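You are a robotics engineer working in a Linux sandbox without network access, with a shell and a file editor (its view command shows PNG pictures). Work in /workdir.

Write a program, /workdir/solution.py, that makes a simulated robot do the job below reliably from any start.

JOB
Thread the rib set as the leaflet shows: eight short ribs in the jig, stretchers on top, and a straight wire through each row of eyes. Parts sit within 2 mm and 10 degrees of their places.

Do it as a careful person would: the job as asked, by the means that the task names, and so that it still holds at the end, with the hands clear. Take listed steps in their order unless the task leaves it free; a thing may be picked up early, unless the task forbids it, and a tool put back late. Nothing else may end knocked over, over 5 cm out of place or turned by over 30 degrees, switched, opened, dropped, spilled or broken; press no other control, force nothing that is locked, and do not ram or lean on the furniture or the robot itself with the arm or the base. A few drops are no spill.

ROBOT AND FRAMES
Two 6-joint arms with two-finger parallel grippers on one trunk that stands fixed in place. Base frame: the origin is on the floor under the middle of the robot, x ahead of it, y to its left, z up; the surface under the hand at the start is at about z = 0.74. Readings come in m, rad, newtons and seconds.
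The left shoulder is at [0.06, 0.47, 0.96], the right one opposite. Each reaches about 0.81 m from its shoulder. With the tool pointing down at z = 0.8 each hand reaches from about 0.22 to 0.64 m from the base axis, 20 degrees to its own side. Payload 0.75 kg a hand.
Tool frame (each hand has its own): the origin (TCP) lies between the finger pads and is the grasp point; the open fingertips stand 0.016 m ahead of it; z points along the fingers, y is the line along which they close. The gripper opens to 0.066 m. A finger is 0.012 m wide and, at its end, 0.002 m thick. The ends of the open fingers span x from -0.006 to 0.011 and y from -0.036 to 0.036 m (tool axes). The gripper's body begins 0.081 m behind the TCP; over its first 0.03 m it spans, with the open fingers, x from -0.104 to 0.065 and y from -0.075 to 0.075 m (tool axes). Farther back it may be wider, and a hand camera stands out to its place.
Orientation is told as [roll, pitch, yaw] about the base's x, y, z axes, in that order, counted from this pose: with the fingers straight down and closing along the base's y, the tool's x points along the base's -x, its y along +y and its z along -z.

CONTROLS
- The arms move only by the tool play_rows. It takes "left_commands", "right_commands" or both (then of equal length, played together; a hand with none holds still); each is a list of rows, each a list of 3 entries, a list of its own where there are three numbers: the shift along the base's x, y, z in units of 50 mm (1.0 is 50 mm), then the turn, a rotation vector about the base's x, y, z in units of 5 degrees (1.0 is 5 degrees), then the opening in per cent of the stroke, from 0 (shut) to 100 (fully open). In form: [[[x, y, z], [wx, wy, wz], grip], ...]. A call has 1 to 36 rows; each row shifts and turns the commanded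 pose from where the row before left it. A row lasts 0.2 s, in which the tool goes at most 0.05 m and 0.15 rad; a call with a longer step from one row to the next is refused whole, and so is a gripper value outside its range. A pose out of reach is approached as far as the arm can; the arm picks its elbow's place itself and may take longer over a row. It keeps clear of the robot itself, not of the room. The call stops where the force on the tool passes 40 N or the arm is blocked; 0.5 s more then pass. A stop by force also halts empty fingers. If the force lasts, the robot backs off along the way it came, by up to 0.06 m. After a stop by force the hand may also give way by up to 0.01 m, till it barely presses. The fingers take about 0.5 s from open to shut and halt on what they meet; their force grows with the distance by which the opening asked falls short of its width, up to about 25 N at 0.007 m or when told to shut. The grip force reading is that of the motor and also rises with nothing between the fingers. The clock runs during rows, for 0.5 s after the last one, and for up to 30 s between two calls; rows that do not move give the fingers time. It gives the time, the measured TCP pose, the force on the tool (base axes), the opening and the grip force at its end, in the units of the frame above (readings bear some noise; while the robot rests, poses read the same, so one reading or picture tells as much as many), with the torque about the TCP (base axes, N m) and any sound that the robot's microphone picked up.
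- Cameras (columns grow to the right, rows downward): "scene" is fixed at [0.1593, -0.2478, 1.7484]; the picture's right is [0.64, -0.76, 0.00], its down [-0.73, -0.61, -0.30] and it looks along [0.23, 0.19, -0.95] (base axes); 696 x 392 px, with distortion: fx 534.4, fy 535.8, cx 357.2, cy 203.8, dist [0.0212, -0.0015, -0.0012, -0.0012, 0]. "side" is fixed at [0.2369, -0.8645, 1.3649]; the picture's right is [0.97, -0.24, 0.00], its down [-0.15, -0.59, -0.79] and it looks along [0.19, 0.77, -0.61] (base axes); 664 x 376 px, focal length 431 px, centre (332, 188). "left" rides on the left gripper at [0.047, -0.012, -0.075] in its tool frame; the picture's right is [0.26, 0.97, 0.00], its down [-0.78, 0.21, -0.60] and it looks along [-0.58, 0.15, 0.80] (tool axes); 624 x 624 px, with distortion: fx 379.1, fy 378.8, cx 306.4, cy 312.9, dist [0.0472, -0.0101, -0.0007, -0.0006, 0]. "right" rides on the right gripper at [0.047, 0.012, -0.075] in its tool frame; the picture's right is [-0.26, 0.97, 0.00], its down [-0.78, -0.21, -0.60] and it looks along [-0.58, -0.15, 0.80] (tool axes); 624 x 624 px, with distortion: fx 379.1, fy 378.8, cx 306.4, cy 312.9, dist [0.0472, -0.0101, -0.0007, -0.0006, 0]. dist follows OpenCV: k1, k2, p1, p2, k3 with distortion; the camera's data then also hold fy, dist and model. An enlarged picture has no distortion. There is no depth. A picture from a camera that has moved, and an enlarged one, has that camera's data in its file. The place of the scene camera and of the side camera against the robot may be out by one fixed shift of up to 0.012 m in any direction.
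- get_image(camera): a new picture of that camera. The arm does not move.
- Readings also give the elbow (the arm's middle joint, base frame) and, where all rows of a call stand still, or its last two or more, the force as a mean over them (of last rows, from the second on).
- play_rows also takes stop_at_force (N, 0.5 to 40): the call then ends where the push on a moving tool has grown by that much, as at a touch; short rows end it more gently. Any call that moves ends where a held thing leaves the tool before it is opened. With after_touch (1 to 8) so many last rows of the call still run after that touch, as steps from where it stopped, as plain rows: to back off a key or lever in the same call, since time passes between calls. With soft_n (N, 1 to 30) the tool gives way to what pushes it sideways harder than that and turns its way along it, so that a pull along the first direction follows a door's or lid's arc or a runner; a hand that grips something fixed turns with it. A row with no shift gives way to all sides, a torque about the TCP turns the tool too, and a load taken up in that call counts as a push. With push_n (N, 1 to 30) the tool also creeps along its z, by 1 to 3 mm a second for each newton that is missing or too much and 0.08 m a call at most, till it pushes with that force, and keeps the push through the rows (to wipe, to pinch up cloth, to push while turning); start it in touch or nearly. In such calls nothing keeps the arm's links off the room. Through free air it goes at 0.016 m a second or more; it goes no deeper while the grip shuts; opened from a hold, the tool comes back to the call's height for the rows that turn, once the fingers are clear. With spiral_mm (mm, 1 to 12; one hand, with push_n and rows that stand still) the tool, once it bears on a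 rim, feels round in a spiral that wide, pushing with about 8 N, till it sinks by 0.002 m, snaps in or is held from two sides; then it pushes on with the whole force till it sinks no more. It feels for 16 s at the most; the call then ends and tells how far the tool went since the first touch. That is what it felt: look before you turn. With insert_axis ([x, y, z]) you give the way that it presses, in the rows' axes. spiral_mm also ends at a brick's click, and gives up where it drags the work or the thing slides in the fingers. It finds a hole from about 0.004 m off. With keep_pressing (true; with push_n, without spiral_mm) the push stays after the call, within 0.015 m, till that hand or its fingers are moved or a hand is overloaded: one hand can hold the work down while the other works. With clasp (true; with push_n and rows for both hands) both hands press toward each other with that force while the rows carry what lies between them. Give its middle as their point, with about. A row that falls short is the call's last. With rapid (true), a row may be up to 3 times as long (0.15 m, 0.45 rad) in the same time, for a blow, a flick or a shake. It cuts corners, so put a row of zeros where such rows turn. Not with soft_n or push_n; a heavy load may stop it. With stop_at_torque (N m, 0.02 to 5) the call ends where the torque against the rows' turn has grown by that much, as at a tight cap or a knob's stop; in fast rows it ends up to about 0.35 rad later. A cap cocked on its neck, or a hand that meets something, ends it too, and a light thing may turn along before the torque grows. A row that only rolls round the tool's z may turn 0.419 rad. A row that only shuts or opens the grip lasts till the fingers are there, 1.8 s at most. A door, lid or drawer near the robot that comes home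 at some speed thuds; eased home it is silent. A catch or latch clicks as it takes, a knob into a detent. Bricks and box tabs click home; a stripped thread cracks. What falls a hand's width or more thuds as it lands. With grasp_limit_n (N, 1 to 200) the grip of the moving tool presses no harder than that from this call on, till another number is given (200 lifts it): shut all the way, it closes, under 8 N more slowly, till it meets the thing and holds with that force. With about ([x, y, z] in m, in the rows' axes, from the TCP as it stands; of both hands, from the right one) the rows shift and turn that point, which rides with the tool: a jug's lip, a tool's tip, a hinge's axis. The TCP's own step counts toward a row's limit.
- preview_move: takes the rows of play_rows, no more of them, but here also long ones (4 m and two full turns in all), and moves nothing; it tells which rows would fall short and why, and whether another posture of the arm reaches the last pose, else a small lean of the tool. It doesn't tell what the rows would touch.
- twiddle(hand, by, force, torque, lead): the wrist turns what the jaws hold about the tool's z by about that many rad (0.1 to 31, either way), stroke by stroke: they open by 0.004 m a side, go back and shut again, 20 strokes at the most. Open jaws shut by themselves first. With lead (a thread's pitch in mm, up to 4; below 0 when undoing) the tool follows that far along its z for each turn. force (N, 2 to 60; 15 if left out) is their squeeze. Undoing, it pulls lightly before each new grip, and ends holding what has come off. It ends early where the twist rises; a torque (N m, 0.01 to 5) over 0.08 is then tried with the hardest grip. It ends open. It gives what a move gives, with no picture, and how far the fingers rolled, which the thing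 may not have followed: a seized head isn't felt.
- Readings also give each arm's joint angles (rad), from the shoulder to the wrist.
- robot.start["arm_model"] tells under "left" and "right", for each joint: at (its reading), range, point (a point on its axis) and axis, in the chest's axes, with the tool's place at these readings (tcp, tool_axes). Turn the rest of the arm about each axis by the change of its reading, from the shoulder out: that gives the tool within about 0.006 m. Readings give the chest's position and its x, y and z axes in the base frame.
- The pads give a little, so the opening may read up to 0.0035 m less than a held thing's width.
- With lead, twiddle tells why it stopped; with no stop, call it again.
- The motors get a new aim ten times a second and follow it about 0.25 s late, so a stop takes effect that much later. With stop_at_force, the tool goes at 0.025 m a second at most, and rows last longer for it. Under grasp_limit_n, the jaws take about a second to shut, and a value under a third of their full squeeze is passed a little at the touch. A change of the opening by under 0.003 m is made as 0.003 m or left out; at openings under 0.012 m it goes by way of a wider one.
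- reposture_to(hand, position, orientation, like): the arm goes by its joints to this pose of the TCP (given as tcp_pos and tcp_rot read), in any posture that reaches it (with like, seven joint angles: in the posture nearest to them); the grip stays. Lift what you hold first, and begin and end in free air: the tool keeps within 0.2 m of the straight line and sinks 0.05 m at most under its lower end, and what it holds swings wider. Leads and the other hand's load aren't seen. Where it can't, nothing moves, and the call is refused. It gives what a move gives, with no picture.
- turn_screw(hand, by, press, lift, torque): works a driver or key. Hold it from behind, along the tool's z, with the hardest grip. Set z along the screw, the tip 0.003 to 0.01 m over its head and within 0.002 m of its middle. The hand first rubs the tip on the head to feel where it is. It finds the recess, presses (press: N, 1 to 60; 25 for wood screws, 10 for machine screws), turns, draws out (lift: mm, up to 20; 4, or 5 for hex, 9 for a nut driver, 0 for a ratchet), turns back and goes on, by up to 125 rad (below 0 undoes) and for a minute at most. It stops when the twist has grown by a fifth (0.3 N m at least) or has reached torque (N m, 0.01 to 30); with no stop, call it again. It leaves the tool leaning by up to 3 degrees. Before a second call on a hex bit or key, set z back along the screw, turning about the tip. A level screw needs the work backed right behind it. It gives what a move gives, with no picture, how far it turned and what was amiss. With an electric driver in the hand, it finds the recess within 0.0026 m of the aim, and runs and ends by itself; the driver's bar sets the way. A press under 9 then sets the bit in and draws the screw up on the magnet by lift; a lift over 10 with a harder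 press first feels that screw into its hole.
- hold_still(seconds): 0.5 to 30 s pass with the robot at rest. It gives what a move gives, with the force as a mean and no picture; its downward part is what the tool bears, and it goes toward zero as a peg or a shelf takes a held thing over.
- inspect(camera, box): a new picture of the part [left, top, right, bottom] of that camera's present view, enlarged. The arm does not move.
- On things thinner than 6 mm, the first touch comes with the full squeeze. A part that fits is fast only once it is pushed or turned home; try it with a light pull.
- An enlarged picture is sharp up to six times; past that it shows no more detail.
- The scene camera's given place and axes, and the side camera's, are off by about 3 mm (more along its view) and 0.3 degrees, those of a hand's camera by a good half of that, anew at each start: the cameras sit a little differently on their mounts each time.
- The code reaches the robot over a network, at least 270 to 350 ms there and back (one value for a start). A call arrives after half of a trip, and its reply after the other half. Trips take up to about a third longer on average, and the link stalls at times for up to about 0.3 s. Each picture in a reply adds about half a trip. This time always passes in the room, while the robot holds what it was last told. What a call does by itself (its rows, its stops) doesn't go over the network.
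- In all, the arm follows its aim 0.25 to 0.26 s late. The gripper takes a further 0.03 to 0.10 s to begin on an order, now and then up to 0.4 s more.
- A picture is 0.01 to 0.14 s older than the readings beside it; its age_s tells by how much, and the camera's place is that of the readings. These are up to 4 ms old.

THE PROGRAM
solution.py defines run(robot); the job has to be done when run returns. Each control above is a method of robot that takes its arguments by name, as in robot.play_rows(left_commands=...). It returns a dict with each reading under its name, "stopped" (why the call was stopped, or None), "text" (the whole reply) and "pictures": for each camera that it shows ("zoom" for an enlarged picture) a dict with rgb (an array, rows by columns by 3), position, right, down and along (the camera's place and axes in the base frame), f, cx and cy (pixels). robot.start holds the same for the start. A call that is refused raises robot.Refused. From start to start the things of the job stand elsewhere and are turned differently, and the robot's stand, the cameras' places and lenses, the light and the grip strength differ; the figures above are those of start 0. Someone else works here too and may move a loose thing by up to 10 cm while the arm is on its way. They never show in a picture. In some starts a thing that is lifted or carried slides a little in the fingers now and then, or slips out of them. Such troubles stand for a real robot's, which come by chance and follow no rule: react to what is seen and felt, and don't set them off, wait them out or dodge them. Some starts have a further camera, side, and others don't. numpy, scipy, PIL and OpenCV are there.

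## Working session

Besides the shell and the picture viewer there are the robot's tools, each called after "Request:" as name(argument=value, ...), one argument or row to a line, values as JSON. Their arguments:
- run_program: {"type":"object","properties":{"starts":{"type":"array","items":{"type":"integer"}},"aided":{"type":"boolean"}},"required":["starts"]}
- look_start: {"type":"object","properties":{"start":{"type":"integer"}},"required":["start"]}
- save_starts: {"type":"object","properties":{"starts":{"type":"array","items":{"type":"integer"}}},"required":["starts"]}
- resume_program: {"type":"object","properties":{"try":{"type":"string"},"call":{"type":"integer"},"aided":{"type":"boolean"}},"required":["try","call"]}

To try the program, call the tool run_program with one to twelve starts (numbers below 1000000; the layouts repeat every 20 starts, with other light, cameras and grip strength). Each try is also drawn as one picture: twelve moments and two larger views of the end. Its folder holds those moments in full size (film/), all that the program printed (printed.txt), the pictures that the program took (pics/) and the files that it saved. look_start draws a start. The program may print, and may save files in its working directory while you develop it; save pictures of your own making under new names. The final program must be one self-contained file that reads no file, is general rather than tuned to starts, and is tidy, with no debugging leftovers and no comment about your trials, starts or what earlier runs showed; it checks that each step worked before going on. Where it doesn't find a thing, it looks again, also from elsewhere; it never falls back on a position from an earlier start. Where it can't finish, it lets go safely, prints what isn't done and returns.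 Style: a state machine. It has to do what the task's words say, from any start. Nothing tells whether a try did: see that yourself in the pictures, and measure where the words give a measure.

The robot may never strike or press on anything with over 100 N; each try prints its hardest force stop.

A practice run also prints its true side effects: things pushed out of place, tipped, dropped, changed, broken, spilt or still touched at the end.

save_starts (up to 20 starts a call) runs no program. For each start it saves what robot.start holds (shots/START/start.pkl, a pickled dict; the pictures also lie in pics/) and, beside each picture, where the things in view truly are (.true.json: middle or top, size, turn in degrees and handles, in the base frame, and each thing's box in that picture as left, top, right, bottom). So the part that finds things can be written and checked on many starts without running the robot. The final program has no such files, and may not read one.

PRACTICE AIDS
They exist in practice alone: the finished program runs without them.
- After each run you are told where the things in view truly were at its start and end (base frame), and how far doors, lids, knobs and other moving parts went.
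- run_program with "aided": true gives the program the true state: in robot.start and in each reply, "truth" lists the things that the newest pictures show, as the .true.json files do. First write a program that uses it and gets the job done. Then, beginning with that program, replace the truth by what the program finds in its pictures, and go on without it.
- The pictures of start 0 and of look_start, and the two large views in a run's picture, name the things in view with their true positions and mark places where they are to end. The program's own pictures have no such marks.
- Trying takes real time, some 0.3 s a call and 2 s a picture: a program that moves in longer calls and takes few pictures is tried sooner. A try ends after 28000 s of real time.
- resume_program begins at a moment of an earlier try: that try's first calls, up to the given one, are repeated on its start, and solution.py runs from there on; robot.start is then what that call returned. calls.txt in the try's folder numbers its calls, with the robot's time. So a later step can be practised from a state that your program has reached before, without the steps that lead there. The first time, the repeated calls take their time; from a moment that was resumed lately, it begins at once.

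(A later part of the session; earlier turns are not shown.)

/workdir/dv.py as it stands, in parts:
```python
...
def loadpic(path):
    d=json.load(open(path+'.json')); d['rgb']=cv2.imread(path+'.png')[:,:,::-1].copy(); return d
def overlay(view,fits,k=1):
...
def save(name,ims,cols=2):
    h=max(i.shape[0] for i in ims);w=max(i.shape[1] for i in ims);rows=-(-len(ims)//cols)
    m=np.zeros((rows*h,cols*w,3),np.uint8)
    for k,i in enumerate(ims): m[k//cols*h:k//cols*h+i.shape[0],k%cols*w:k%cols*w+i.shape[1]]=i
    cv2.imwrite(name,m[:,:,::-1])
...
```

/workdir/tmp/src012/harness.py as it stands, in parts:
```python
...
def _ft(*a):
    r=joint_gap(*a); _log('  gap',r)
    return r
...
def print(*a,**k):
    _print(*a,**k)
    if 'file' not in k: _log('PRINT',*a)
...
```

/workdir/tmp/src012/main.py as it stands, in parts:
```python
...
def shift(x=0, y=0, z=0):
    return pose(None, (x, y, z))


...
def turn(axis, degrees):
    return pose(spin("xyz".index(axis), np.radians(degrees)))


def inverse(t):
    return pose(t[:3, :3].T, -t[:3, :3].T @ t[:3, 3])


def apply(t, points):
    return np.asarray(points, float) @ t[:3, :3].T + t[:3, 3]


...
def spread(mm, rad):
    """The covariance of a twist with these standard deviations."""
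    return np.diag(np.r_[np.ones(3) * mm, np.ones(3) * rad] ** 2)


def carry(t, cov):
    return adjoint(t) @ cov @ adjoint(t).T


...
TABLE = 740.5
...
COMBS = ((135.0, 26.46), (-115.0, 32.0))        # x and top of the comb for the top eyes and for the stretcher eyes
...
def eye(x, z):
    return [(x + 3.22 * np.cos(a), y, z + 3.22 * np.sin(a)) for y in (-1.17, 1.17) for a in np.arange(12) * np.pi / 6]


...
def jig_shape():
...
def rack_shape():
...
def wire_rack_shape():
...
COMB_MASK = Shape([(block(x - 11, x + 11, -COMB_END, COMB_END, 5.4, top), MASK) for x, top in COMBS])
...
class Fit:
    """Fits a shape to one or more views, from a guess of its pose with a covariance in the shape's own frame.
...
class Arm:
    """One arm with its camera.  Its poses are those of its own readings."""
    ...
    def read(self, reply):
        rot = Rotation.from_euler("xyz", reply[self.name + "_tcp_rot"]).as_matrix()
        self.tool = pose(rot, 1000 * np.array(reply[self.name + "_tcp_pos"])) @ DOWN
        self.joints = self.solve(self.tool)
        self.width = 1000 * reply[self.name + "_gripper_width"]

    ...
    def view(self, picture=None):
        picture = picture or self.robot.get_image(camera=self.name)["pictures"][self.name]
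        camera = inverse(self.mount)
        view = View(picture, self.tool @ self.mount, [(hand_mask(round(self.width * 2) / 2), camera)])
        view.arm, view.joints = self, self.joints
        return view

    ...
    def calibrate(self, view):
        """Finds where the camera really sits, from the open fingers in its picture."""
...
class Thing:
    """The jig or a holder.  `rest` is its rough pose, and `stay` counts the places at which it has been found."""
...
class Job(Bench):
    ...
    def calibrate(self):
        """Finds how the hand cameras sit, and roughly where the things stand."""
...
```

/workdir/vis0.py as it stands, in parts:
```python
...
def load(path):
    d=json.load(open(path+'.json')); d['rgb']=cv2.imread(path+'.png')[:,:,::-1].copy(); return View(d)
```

View /workdir/tmp/m.png

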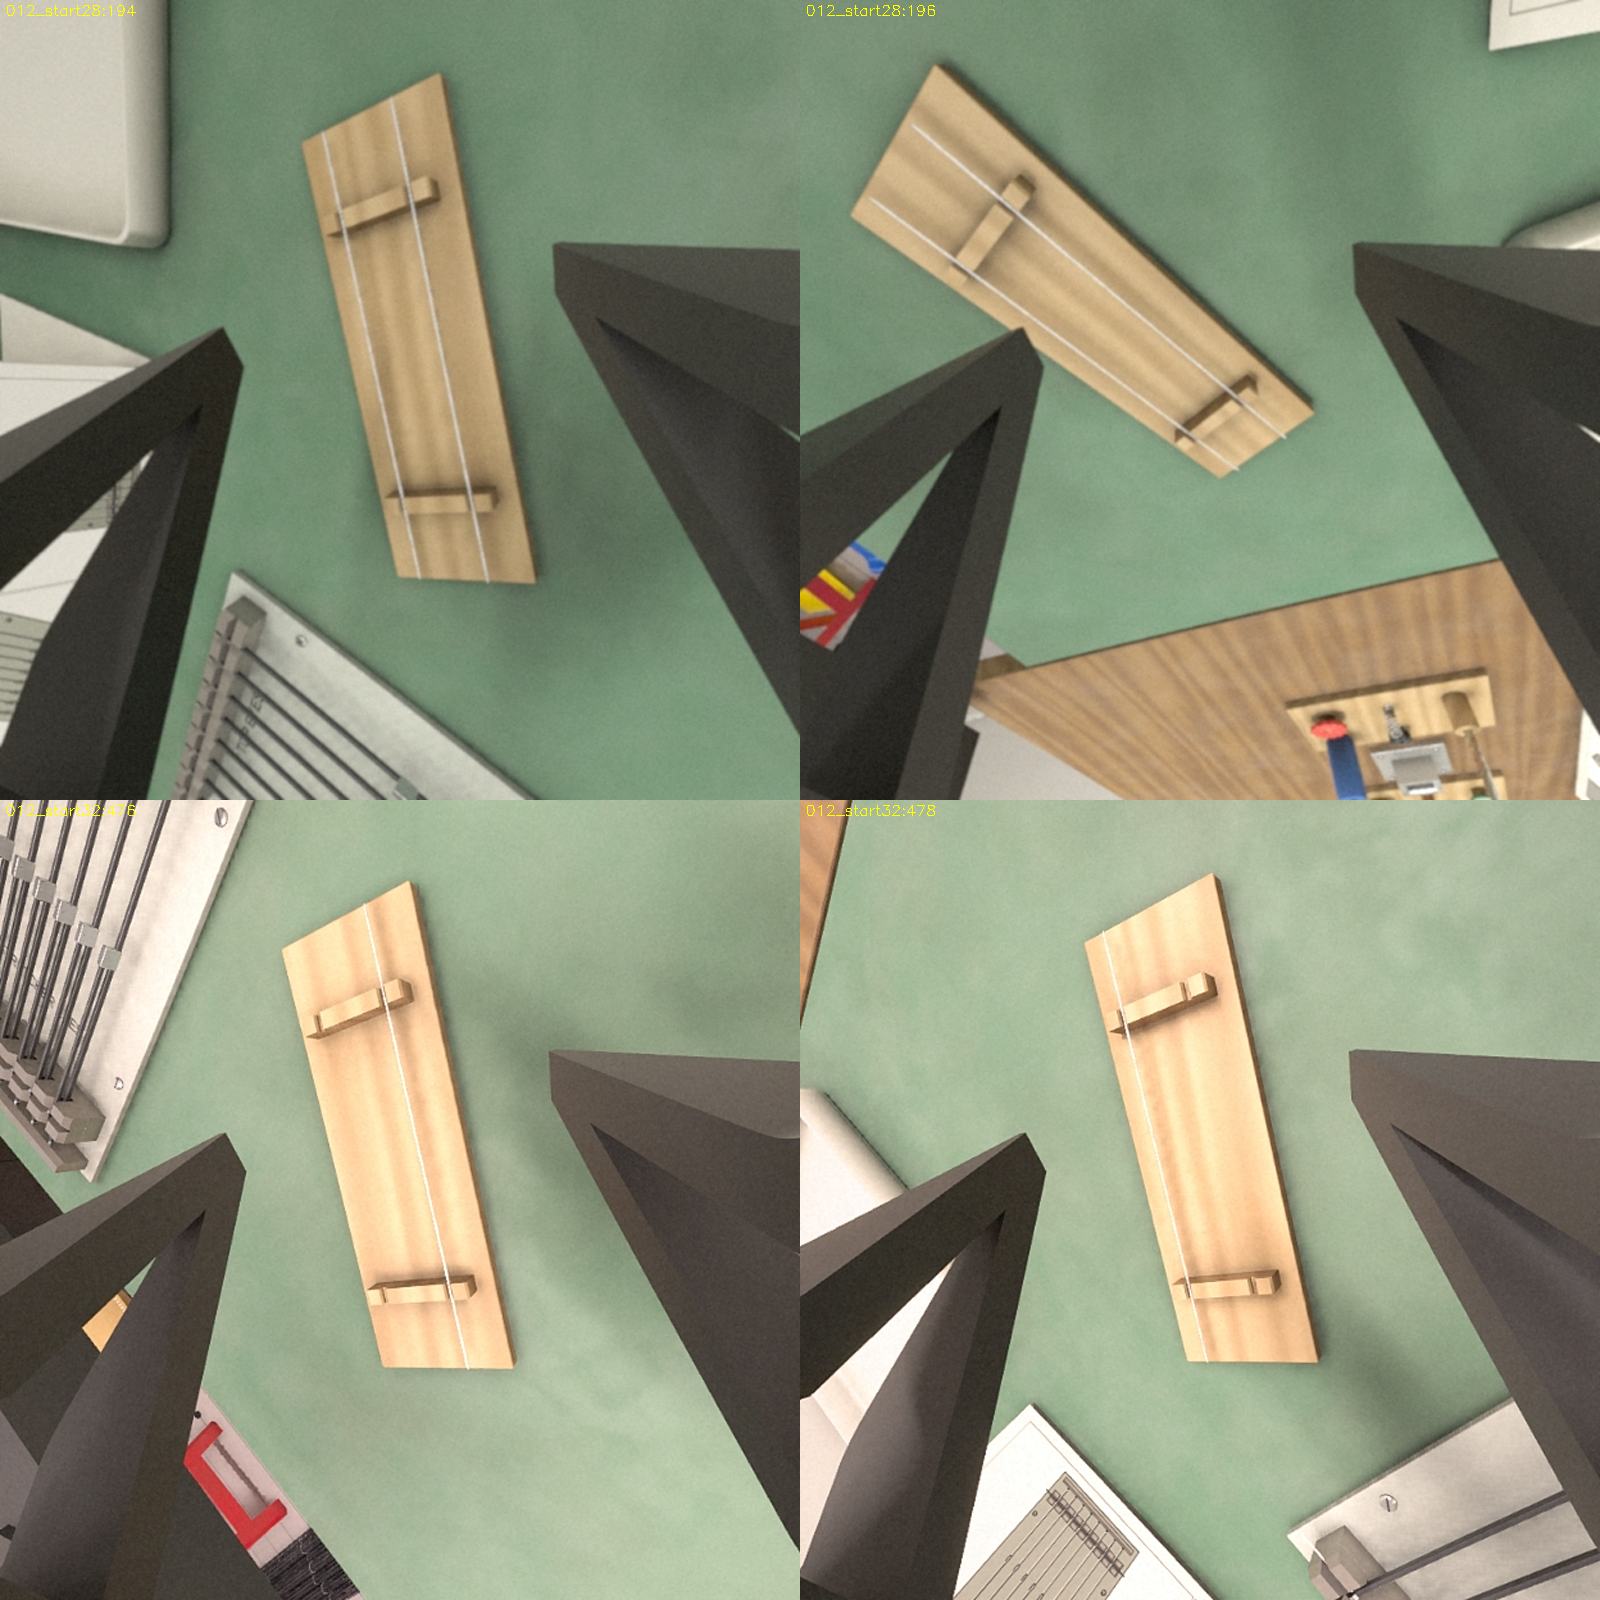

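```bash
cd /workdir && cat > tmp/f.py <<'EOF'
import re,sys,glob,pickle
sys.path.insert(0,'/workdir')
from dv import *
for d in sorted(glob.glob('runs/%s_start*'%sys.argv[1])):
    cur=None; start,calls=pickle.load(open(d+'/calls.pkl','rb'))
    for l in open(d+'/log.txt'):
        w=l.split()
        if ' EXP ' in l:
            if cur: print(cur)
            cur='%s %4s %s %4s r%s roll%3s:'%(d[-2:],w[0],w[3],w[4],w[6],w[8]); first=True; row=int(w[6])
        elif cur and ' TIP ' in l:
            if first:
                T=calls[int(w[0])-1][2]['truth']; jig=[x for x in T if x['name']=='threading jig'][0]
                J=shift(*(np.array(jig['centre'])*1e3))@turn('z',jig['yaw']+90)
                ws=[apply(inverse(J),np.array(x['centre'])*1e3) for x in T if x['name']=='straight wire']
                c=min(ws,key=lambda c:np.hypot(c[0]-COMBS[row][0],c[1]+200))
                cur+=' depth %3.0f lat %2.0f |'%(c[1]+110+96,c[0]-COMBS[row][0]); first=False
            cur+=' %.0f'%(float(w[3])+.01)
        elif cur and 'PRINT Setback' in l and len(cur)<100: cur+=' ['+' '.join(w[5:7])+']'
    if cur: print(cur)
EOF
python3 tmp/f.py 012 | awk '{d=$0; sub(/.*depth */,"",d); split(d,a," "); if (a[1]>1) print}' | grep -vE "\|( -?[01])+( [0-9])?$"
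```

```text
26  281 A  1.5 r0 roll 10: depth   5 lat  4 | 6 4 2 2 1 [wire catches.] 1
26  358 C  1.5 r0 roll 10: depth   8 lat  2 | 5 3 3 [wire catches.] 5
26  391 A    0 r0 roll 10: depth   5 lat  2 | 2 0 0 0 1 0 0 0 0
26  451 A -1.5 r1 roll -5: depth   6 lat -1 | -0 -0 -0 -0 -0 -0 -0 -0 2 -0
26  492 B -1.5 r1 roll -5: depth   4 lat -3 | 4 -0 -0 -0 1 1 -0 1 -1
26  567 A    0 r1 roll -5: depth   5 lat  1 | -0 -0 -0 -0 -0 -0 1 -0 -0 [wire catches.] [wire catches.]
27  257 A  1.5 r0 roll 25: depth   5 lat  2 | 2 3 2 2 0 2 3 3 5 6
27  297 B  1.5 r0 roll 25: depth   4 lat  0 | 0 0 0 1 4 4 6 6 4
27  533 A  1.5 r1 roll -5: depth   2 lat  3 | 4 2 1 3 2 [wire catches.] 3
28  240 B -1.5 r0 roll 15: depth   7 lat -1 | 2 0 0 0 0 0 0 0 2
28  512 B -1.5 r1 roll-10: depth   5 lat -3 | 4 -0 -0 -0 1 -0 -0 1 2
28  559 C -1.5 r1 roll-10: depth   9 lat -3 | 2 3 4 2 4 2 2 1
29  442 A -1.5 r1 roll-10: depth   6 lat -1 | -0 1 -0 -0 -0 2 1 1 1 1
29  530 A    0 r1 roll-10: depth   5 lat  2 | 1 1 1 3 -2 [wire catches.] 1
29  567 A    0 r1 roll-10: depth   6 lat  2 | 3 4 4 2 1 1 -0 -0 -0 [wire is]
31  456 A    0 r0 roll 15: depth   7 lat  1 | 0 0 0 0 1 0 1 [wire catches.] 2
32  485 A  1.5 r1 roll-10: depth  15 lat  2 | 3 4 4 4 4 4 4 4 5 6
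32  524 C  1.5 r1 roll-10: depth  21 lat  2 | 4 3 4 4 4 4 4 4
32  560 B  1.5 r1 roll-10: depth  20 lat  0 | 4 4 4 4 4 4 4 4 5
32  597 A    0 r1 roll-10: depth  20 lat  1 | 4 4 4 4 4 4 4 4 4 [wire has] [wire has] [wire has] [wire has]
33  227 B  1.5 r0 roll  5: depth   3 lat  0 | 0 0 3 0 [wire catches.] 2
34  374 A -1.5 r0 roll  0: depth   6 lat  4 | 6 [wire catches.] 5
34  408 C  1.5 r0 roll  0: depth   9 lat  3 | 3 2 0 0 0 0 0 0
34  580 C  1.5 r1 roll-10: depth   8 lat  3 | 3 2 3 4 4 3 3 2
35  486 C  1.5 r1 roll -5: depth  10 lat  3 | 3 1 1 2 4 4 4 3
```

```bash
cd /workdir && grep -n -m1 -B42 "PRINT Setback" runs/012_start24/log.txt | cut -c1-200; echo; grep -m1 -B14 "PRINT Setback" runs/012_start30/log.txt | cut -c1-200; head -30 runs/012_start30/log.txt | grep -v TRUTH | cut -c1-200
```

```text
529- 129  344.0   rows l 1 w 13.7 ff 0.0 F [0.4, 2.1, 0.5] 
530- 130  345.8   rows l 4 w 13.7 ff 0.0 F [1.9, -6.2, -1.8] 
531- 130  345.8   move l at [347. -84. 793.] miss [-4.23 -3.38 -6.17 |9.7 -4.9 -3.9] q [-1.19  1.17  0.53  0.33  1.33 -1.21]
532- 130  345.8 STATE check_rib slot 4 [('l', -65, 20)] real 487
533- 131  352.8   rows l 30 w 66.1 ff 0.1 F [3.6, -3.1, -0.5] 
534- 131  352.8   travel l at [388.  57. 899.] miss [0.73 0.99 -0.35 |-5.7 1.7 -9.5] q [-0.89  0.45  1.52 -0.03  0.83  1.81]
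535- 132  352.8   fit 98 n 391 share 0.75 weak 0.61 [0.69 -0.28 -0.59 |0.2 -0.4 1.2] sd [0.07 0.07 0.07 |1.0 0.9 0.7]
536- 132  352.8   sight jig ok
537- 133  359.9   rows l 28 w 66.1 ff 0.0 F [3.5, -0.4, 0.4] 
538- 133  359.9   travel l at [292. 470. 961.] miss [-2.30 -0.30 -1.40 |-5.0 -3.0 -2.0] q [-0.01 -0.36  2.28  0.01  1.23 -0.01]
539- 134  366.4   rows r 28 w 66.1 ff 0.1 F [-2.8, -2.0, -0.6] 
540- 134  366.4   travel r at [ 392. -192.  899.] miss [0.70 -0.31 -0.83 |-1.2 -0.2 3.0] q [ 0.63  0.19  1.92  0.22  0.74 -2.13]
541- 135  366.4   fit 98 n 387 share 0.76 weak 0.59 [-0.36 0.67 -0.01 |0.8 0.5 1.0] sd [0.07 0.08 0.07 |1.1 0.8 0.7]
542- 135  366.4   sight jig ok
543- 135  366.4   fit RIB n 187 share 0.87 weak 0.75 [0.00 -0.04 -0.06 |10.6 -1.7 1.7] sd [1.00 0.08 0.07 |28.4 1.0 1.0]
544- 135  366.4   part rib [-115.    -11.24   21.2   135.    -10.81   21.61] roll 0.6
545- 135  366.4   bands [0.74 6.27 0.74 3.29]
546- 135  366.4   gap 0.375
547- 135  366.4   gap -0.125
548- 135  366.4   ALONG True [  0.   -11.04  21.39]
549- 135  366.4   SEATED 4 True [ 0.   -0.21 -0.23 -0.    0.17  0.14]
550- 135  366.4 STATE choose slot 4 [('l', -65, 20)] real 512
551- 135  366.4 STATE take_rib slot 5 [('l', -65, 35)] real 512
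552- 135  366.4   doubt l jig 1.0
553- 135  366.4   doubt l rib holder 2.8
554- 136  373.6   rows r 27 w 66.1 ff 0.0 F [3.0, -0.4, 0.9] 
555- 136  373.6   travel r at [ 289. -469.  960.] miss [1.00 1.30 0.40 |2.0 -2.0 -2.0] q [ 0.01 -0.37  2.29 -0.    1.22  0.01]
556- 137  378.1   rows l 18 w 66.1 ff 0.1 F [0.0, -0.3, 1.7] 
557- 137  378.1   travel l at [314. 208. 818.] miss [-0.08 3.23 0.35 |-8.5 2.3 -5.7] q [-1.05  0.23  2.39  1.44  0.48 -2.31]
558- 138  378.1   fit 53 n 177 share 0.86 weak 0.29 [1.12 -0.38 -0.44 |-0.2 -5.4 3.6] sd [0.19 0.21 0.14 |1.8 0.8 1.7]
559- 138  378.1   fit 53 n 177 share 0.85 weak 0.28 [1.09 -0.17 -0.42 |1.3 -5.3 5.0] sd [0.19 0.25 0.14 |2.1 0.8 2.0]
560- 138  378.1   sight rib holder ok
561- 138  378.1   fit RIB n 73 share 0.45 weak 0.39 [0.00 -0.23 -0.25 |33.1 -0.6 0.8] sd [1.00 0.10 0.49 |11.2 3.0 1.0]
562- 138  378.1   part rib [-115.     11.79   19.59  135.     11.71   20.13] roll -4.9
563- 139  380.2   rows l 1 w 14.8 ff 0.1 F [0.6, -0.5, 1.4] 
564- 140  383.0   rows l 10 w 14.8 ff 0.1 F [-2.6, 1.2, 1.3] 
565- 140  383.0   move l at [345. 198. 772.] miss [0.66 0.61 -0.17 |-8.9 0.6 -0.6] q [-0.99  0.44  2.28  1.64  0.47 -2.47]
566- 141  383.0   fit 53 n 146 share 0.70 weak 0.42 [-0.63 0.19 -0.32 |1.5 2.1 -2.5] sd [0.09 0.28 0.10 |2.0 0.8 2.5]
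567- 141  383.0   fit 53 n 144 share 0.70 weak 0.36 [-0.63 0.02 -0.28 |0.3 1.7 -4.1] sd [0.09 0.34 0.11 |2.5 0.9 3.1]
568- 141  383.0   sight rib holder ok
569- 141  383.0   fit RIB n 77 share 0.42 weak 0.15 [0.02 0.64 -1.04 |47.7 -2.7 -3.5] sd [1.00 0.14 0.44 |12.1 2.8 1.1]
570- 141  383.0   part rib [-114.98   12.71   18.16  135.02   11.81   19.43] roll -2.2
571: 141  383.0 PRINT Setback: the rib is not where it was.

  21   80.9   rows r 27 w 66.0 ff 0.0 F [2.4, 0.1, 1.0] 
  21   80.9   travel r at [ 291. -470.  960.] miss [-1.10 0.00 0.00 |-2.0 -5.0 2.0] q [-0.   -0.37  2.28  0.    1.22 -0.  ]
  22   83.9   rows l 10 w 66.0 ff 0.0 F [-3.0, 2.2, -1.9] 
  22   83.9   travel l at [ 430.  331. 1030.] miss [0.00 1.10 -0.50 |-2.0 -3.0 -4.0] q [-0.36  0.12  1.52  0.    1.5  -0.36]
  23   83.9   PLACE jig True (array([462.,  -4.]), np.float64(0.0))
  24   88.1   rows l 9 w 66.0 ff 0.2 F [3.6, -0.5, 1.7] 
  24   88.1   travel l at [291. 470. 960.] miss [-0.80 -0.20 0.50 |-2.0 3.0 -2.0] q [-0.   -0.36  2.28  0.    1.23 -0.01]
  25   94.5   rows r 27 w 66.0 ff 0.1 F [-4.5, -1.7, -0.1] 
  25   94.5   travel r at [ 440. -125.  899.] miss [0.68 -0.24 0.05 |-2.1 1.0 2.8] q [ 0.69  0.42  1.58  0.16  0.83 -2.01]
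  26   94.5   fit 98 n 372 share 0.63 weak 0.27 [-2.92 -19.02 -4.54 |-7.5 51.5 -43.6] sd [0.10 0.09 0.09 |1.3 1.3 1.1]
  26   94.5   fit 98 n 372 share 0.63 weak 0.27 [-2.92 -19.00 -4.55 |-7.5 51.5 -43.6] sd [0.10 0.09 0.09 |1.3 1.3 1.1]
  26   94.5   fit 98 n 373 share 0.63 weak 0.27 [-2.93 -19.09 -4.53 |-7.2 51.5 -43.5] sd [0.10 0.09 0.09 |1.3 1.3 1.1]
  26   94.5   fit 98 n 373 share 0.63 weak 0.29 [-2.94 -19.21 -4.50 |-6.8 51.3 -43.4] sd [0.10 0.09 0.09 |1.3 1.3 1.1]
  26   94.5   sight jig FAILED
  26   94.5 PRINT Setback: the jig is not to be found.
   0    0.0 STATE calibrate slot None [] real 0
   0    0.0   fit 4 n 106 share 0.89 weak 0.77 [-2.38 -0.95 3.52 |1.2 -0.9 1.8] sd [0.05 0.05 0.14 |2.0 1.7 1.3]
   0    0.0   fit 4 n 109 share 0.84 weak 0.65 [-1.66 -2.36 0.90 |0.0 -2.0 -0.2] sd [0.05 0.05 0.14 |2.0 1.7 1.3]
   0    0.0   PLACE jig True (array([462.,  -4.]), np.float64(0.0))
   0    0.0   PLACE rib holder True (array([462., 256.]), np.float64(0.0))
   0    0.0   PLACE wire holder True (array([ 470., -320.]), np.float64(70.0))
   0    0.0 STATE survey slot None [] real 2
   1    5.5   rows l 13 w 66.0 ff 0.0 F [2.8, -0.6, 0.0] 
   1    5.5   travel l at [290. 470. 960.] miss [-0.20 0.00 -0.40 |2.0 -4.0 5.0] q [ 0.   -0.37  2.28 -0.    1.22  0.01]
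   2   12.1   rows r 28 w 66.0 ff 0.1 F [2.1, 2.7, -0.8] 
   2   12.1   travel r at [ 440. -125.  899.] miss [0.03 0.25 0.62 |6.9 2.6 1.2] q [ 0.69  0.41  1.59  0.17  0.81 -2.02]
   3   12.1   fit 98 n 369 share 0.64 weak 0.27 [-2.43 -18.45 -4.45 |-5.7 51.6 -44.6] sd [0.10 0.10 0.09 |1.3 1.3 1.1]
   3   12.1   fit 98 n 369 share 0.64 weak 0.27 [-2.44 -18.57 -4.42 |-5.3 51.5 -44.4] sd [0.10 0.10 0.09 |1.3 1.3 1.1]
   3   12.1   fit 98 n 369 share 0.64 weak 0.27 [-2.43 -18.58 -4.42 |-5.3 51.5 -44.4] sd [0.10 0.10 0.09 |1.3 1.3 1.1]
   3   12.1   fit 98 n 369 share 0.64 weak 0.27 [-2.43 -18.41 -4.46 |-5.8 51.6 -44.7] sd [0.10 0.10 0.09 |1.3 1.3 1.1]
   3   12.1   sight jig FAILED
```

```bash
cd /workdir && cat mont.py | head -20; python3 - <<'EOF'
import cv2,numpy as np
ims=[cv2.resize(cv2.imread('/workdir/runs/'+p),(800,800),interpolation=cv2.INTER_CUBIC) for p in ('012_start24/o0138_l.jpg','012_start24/o0141_l.jpg','012_start30/o0003_r.jpg','012_start24/o0135_r.jpg')]
cv2.imwrite('/workdir/tmp/m.png',np.vstack([np.hstack(ims[:2]),np.hstack(ims[2:])]))
EOF
```

```text
import sys
from PIL import Image, ImageDraw
def mont(files,out,cols=2,rot=0,size=None):
    ims=[Image.open(f).convert('RGB') for f in files]
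    if rot: ims=[i.rotate(rot,expand=True) for i in ims]
    if size: ims=[i.resize((size,int(i.height*size/i.width)),Image.LANCZOS) for i in ims]
    W=max(i.width for i in ims);H=max(i.height for i in ims)
    rows=(len(ims)+cols-1)//cols
    m=Image.new('RGB',(W*cols,H*rows))
    for k,i in enumerate(ims):
        m.paste(i,((k%cols)*W,(k//cols)*H))
        ImageDraw.Draw(m).text(((k%cols)*W+3,(k//cols)*H+3),files[k].split('/')[-1],fill=(255,255,0))
    m.save(out)
if __name__=='__main__':
    import argparse
    p=argparse.ArgumentParser();p.add_argument('files',nargs='+');p.add_argument('-o',default='tmp/m.png');p.add_argument('-c',type=int,default=2);p.add_argument('-r',type=int,default=0);p.add_argument('-s',type=int)
    a=p.parse_args();mont(a.files,a.o,a.c,a.r,a.s)
```

View /workdir/tmp/m.png

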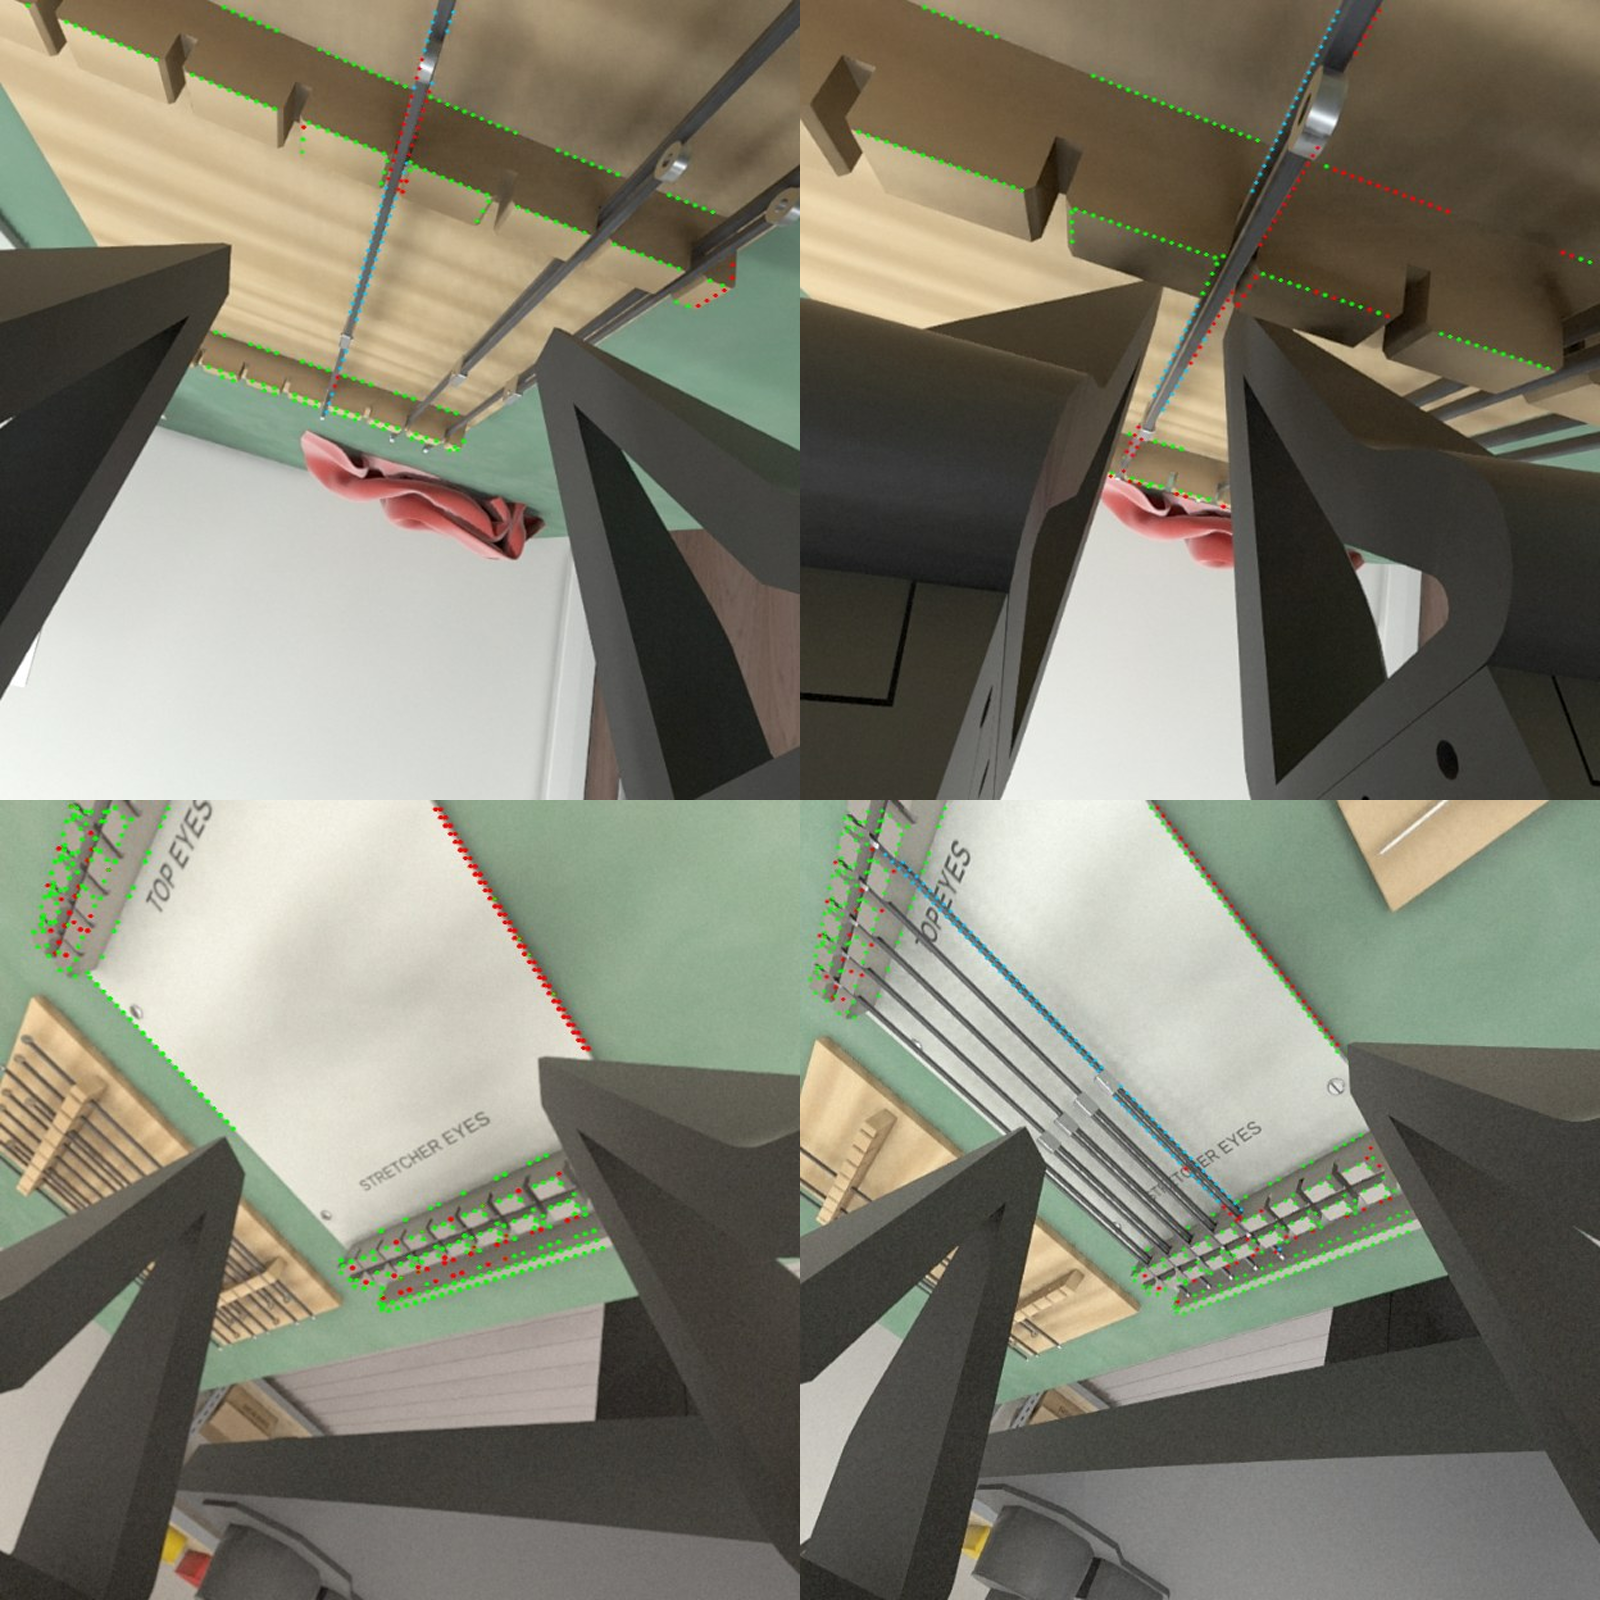

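```bash
cd /workdir && cat >> dv.py <<'EOF'
import functools as _ft
@_ft.lru_cache(None)
def runcalls(run):
    d=f'/workdir/runs/{run}'; start,calls=pickle.load(open(d+'/calls.pkl','rb'))
    files=sorted(glob.glob(d+'/pics/*.png'),key=lambda f:int(os.path.basename(f).split('_')[0]))
    first={f[:-4].split('_')[-1]:f[:-4] for f in files if os.path.basename(f).startswith('000_')}
    files=[f[:-4] for f in files if not os.path.basename(f).startswith('000_')]
    pics={};k=0
    for n,(fn,_,rep) in enumerate(calls,1):
        if rep.get('pictures'): pics[n]=files[k] if k<len(files) else None; k+=1
    rob=type('R',(),dict(start=start))(); arms={h:Arm(rob,h) for h in('left','right')}
    for h,a in arms.items(): a.calibrate(a.view(loadpic(first[h])))
    return start,calls,pics,arms
def viewof(run,n):
    start,calls,pics,arms=runcalls(run); a=arms[calls[n-1][1]['camera']]
    k=n-1
    while 'left_tcp_pos' not in calls[k][2]: k-=1
    a.read(calls[k][2]); return a.view(loadpic(pics[n]))
THINGS={'threading jig':Thing('jig',jig_shape(),'metal',(160,105),COMB_MASK),'long rib holder':Thing('r',rack_shape(),'wood',(150,102)),'wire holder':Thing('w',wire_rack_shape(),'wood',(115,37.5))}
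def truepose(run,n,name):
    calls=runcalls(run)[1]
    for k in range(n-1,-1,-1):
        x=[x for x in calls[k][2].get('truth') or [] if x['name']==name]
        if x: return shift(x[0]['centre'][0]*1e3,x[0]['centre'][1]*1e3,TABLE)@turn('z',x[0]['yaw']+(0 if name=='wire holder' else 90))
def frameof(run,n,name,view=None):
    v=view or viewof(run,n); P=truepose(run,n,name); fr=inverse(v.place)@P
    near=inverse(P)@v.place
    fits=[]
    for seed in range(3):
        fits.append(Fit(THINGS[name].shape,[(v,fr)],np.eye(4),carry(near,spread(7,.04)),seed=seed))
        if fits[-1].share>.72: break
    f=max(fits,key=lambda f:f.share)
    return v,fr@f.pose,f
EOF
cat > tmp/g.py <<'EOF'
from dv import *
v,fr,f=frameof('012_start30',3,'threading jig'); print(f.share,f.weakest,v.dist,v.f,v.centre)
im=overlay(v,[f],5); raw=overlay(v,[],5)
save('tmp/m.png',[x[a*5:a*5+800,b*5:b*5+800] for x in(im,raw) for a,b in((40,340),(310,250))])
EOF
python3 - < tmp/g.py
```

```text
0.6400825903665398 0.2725316714918299 [ 0.05 -0.01 -0.   -0.    0.  ] [379.1 378.8] [306.4 312.9]
```

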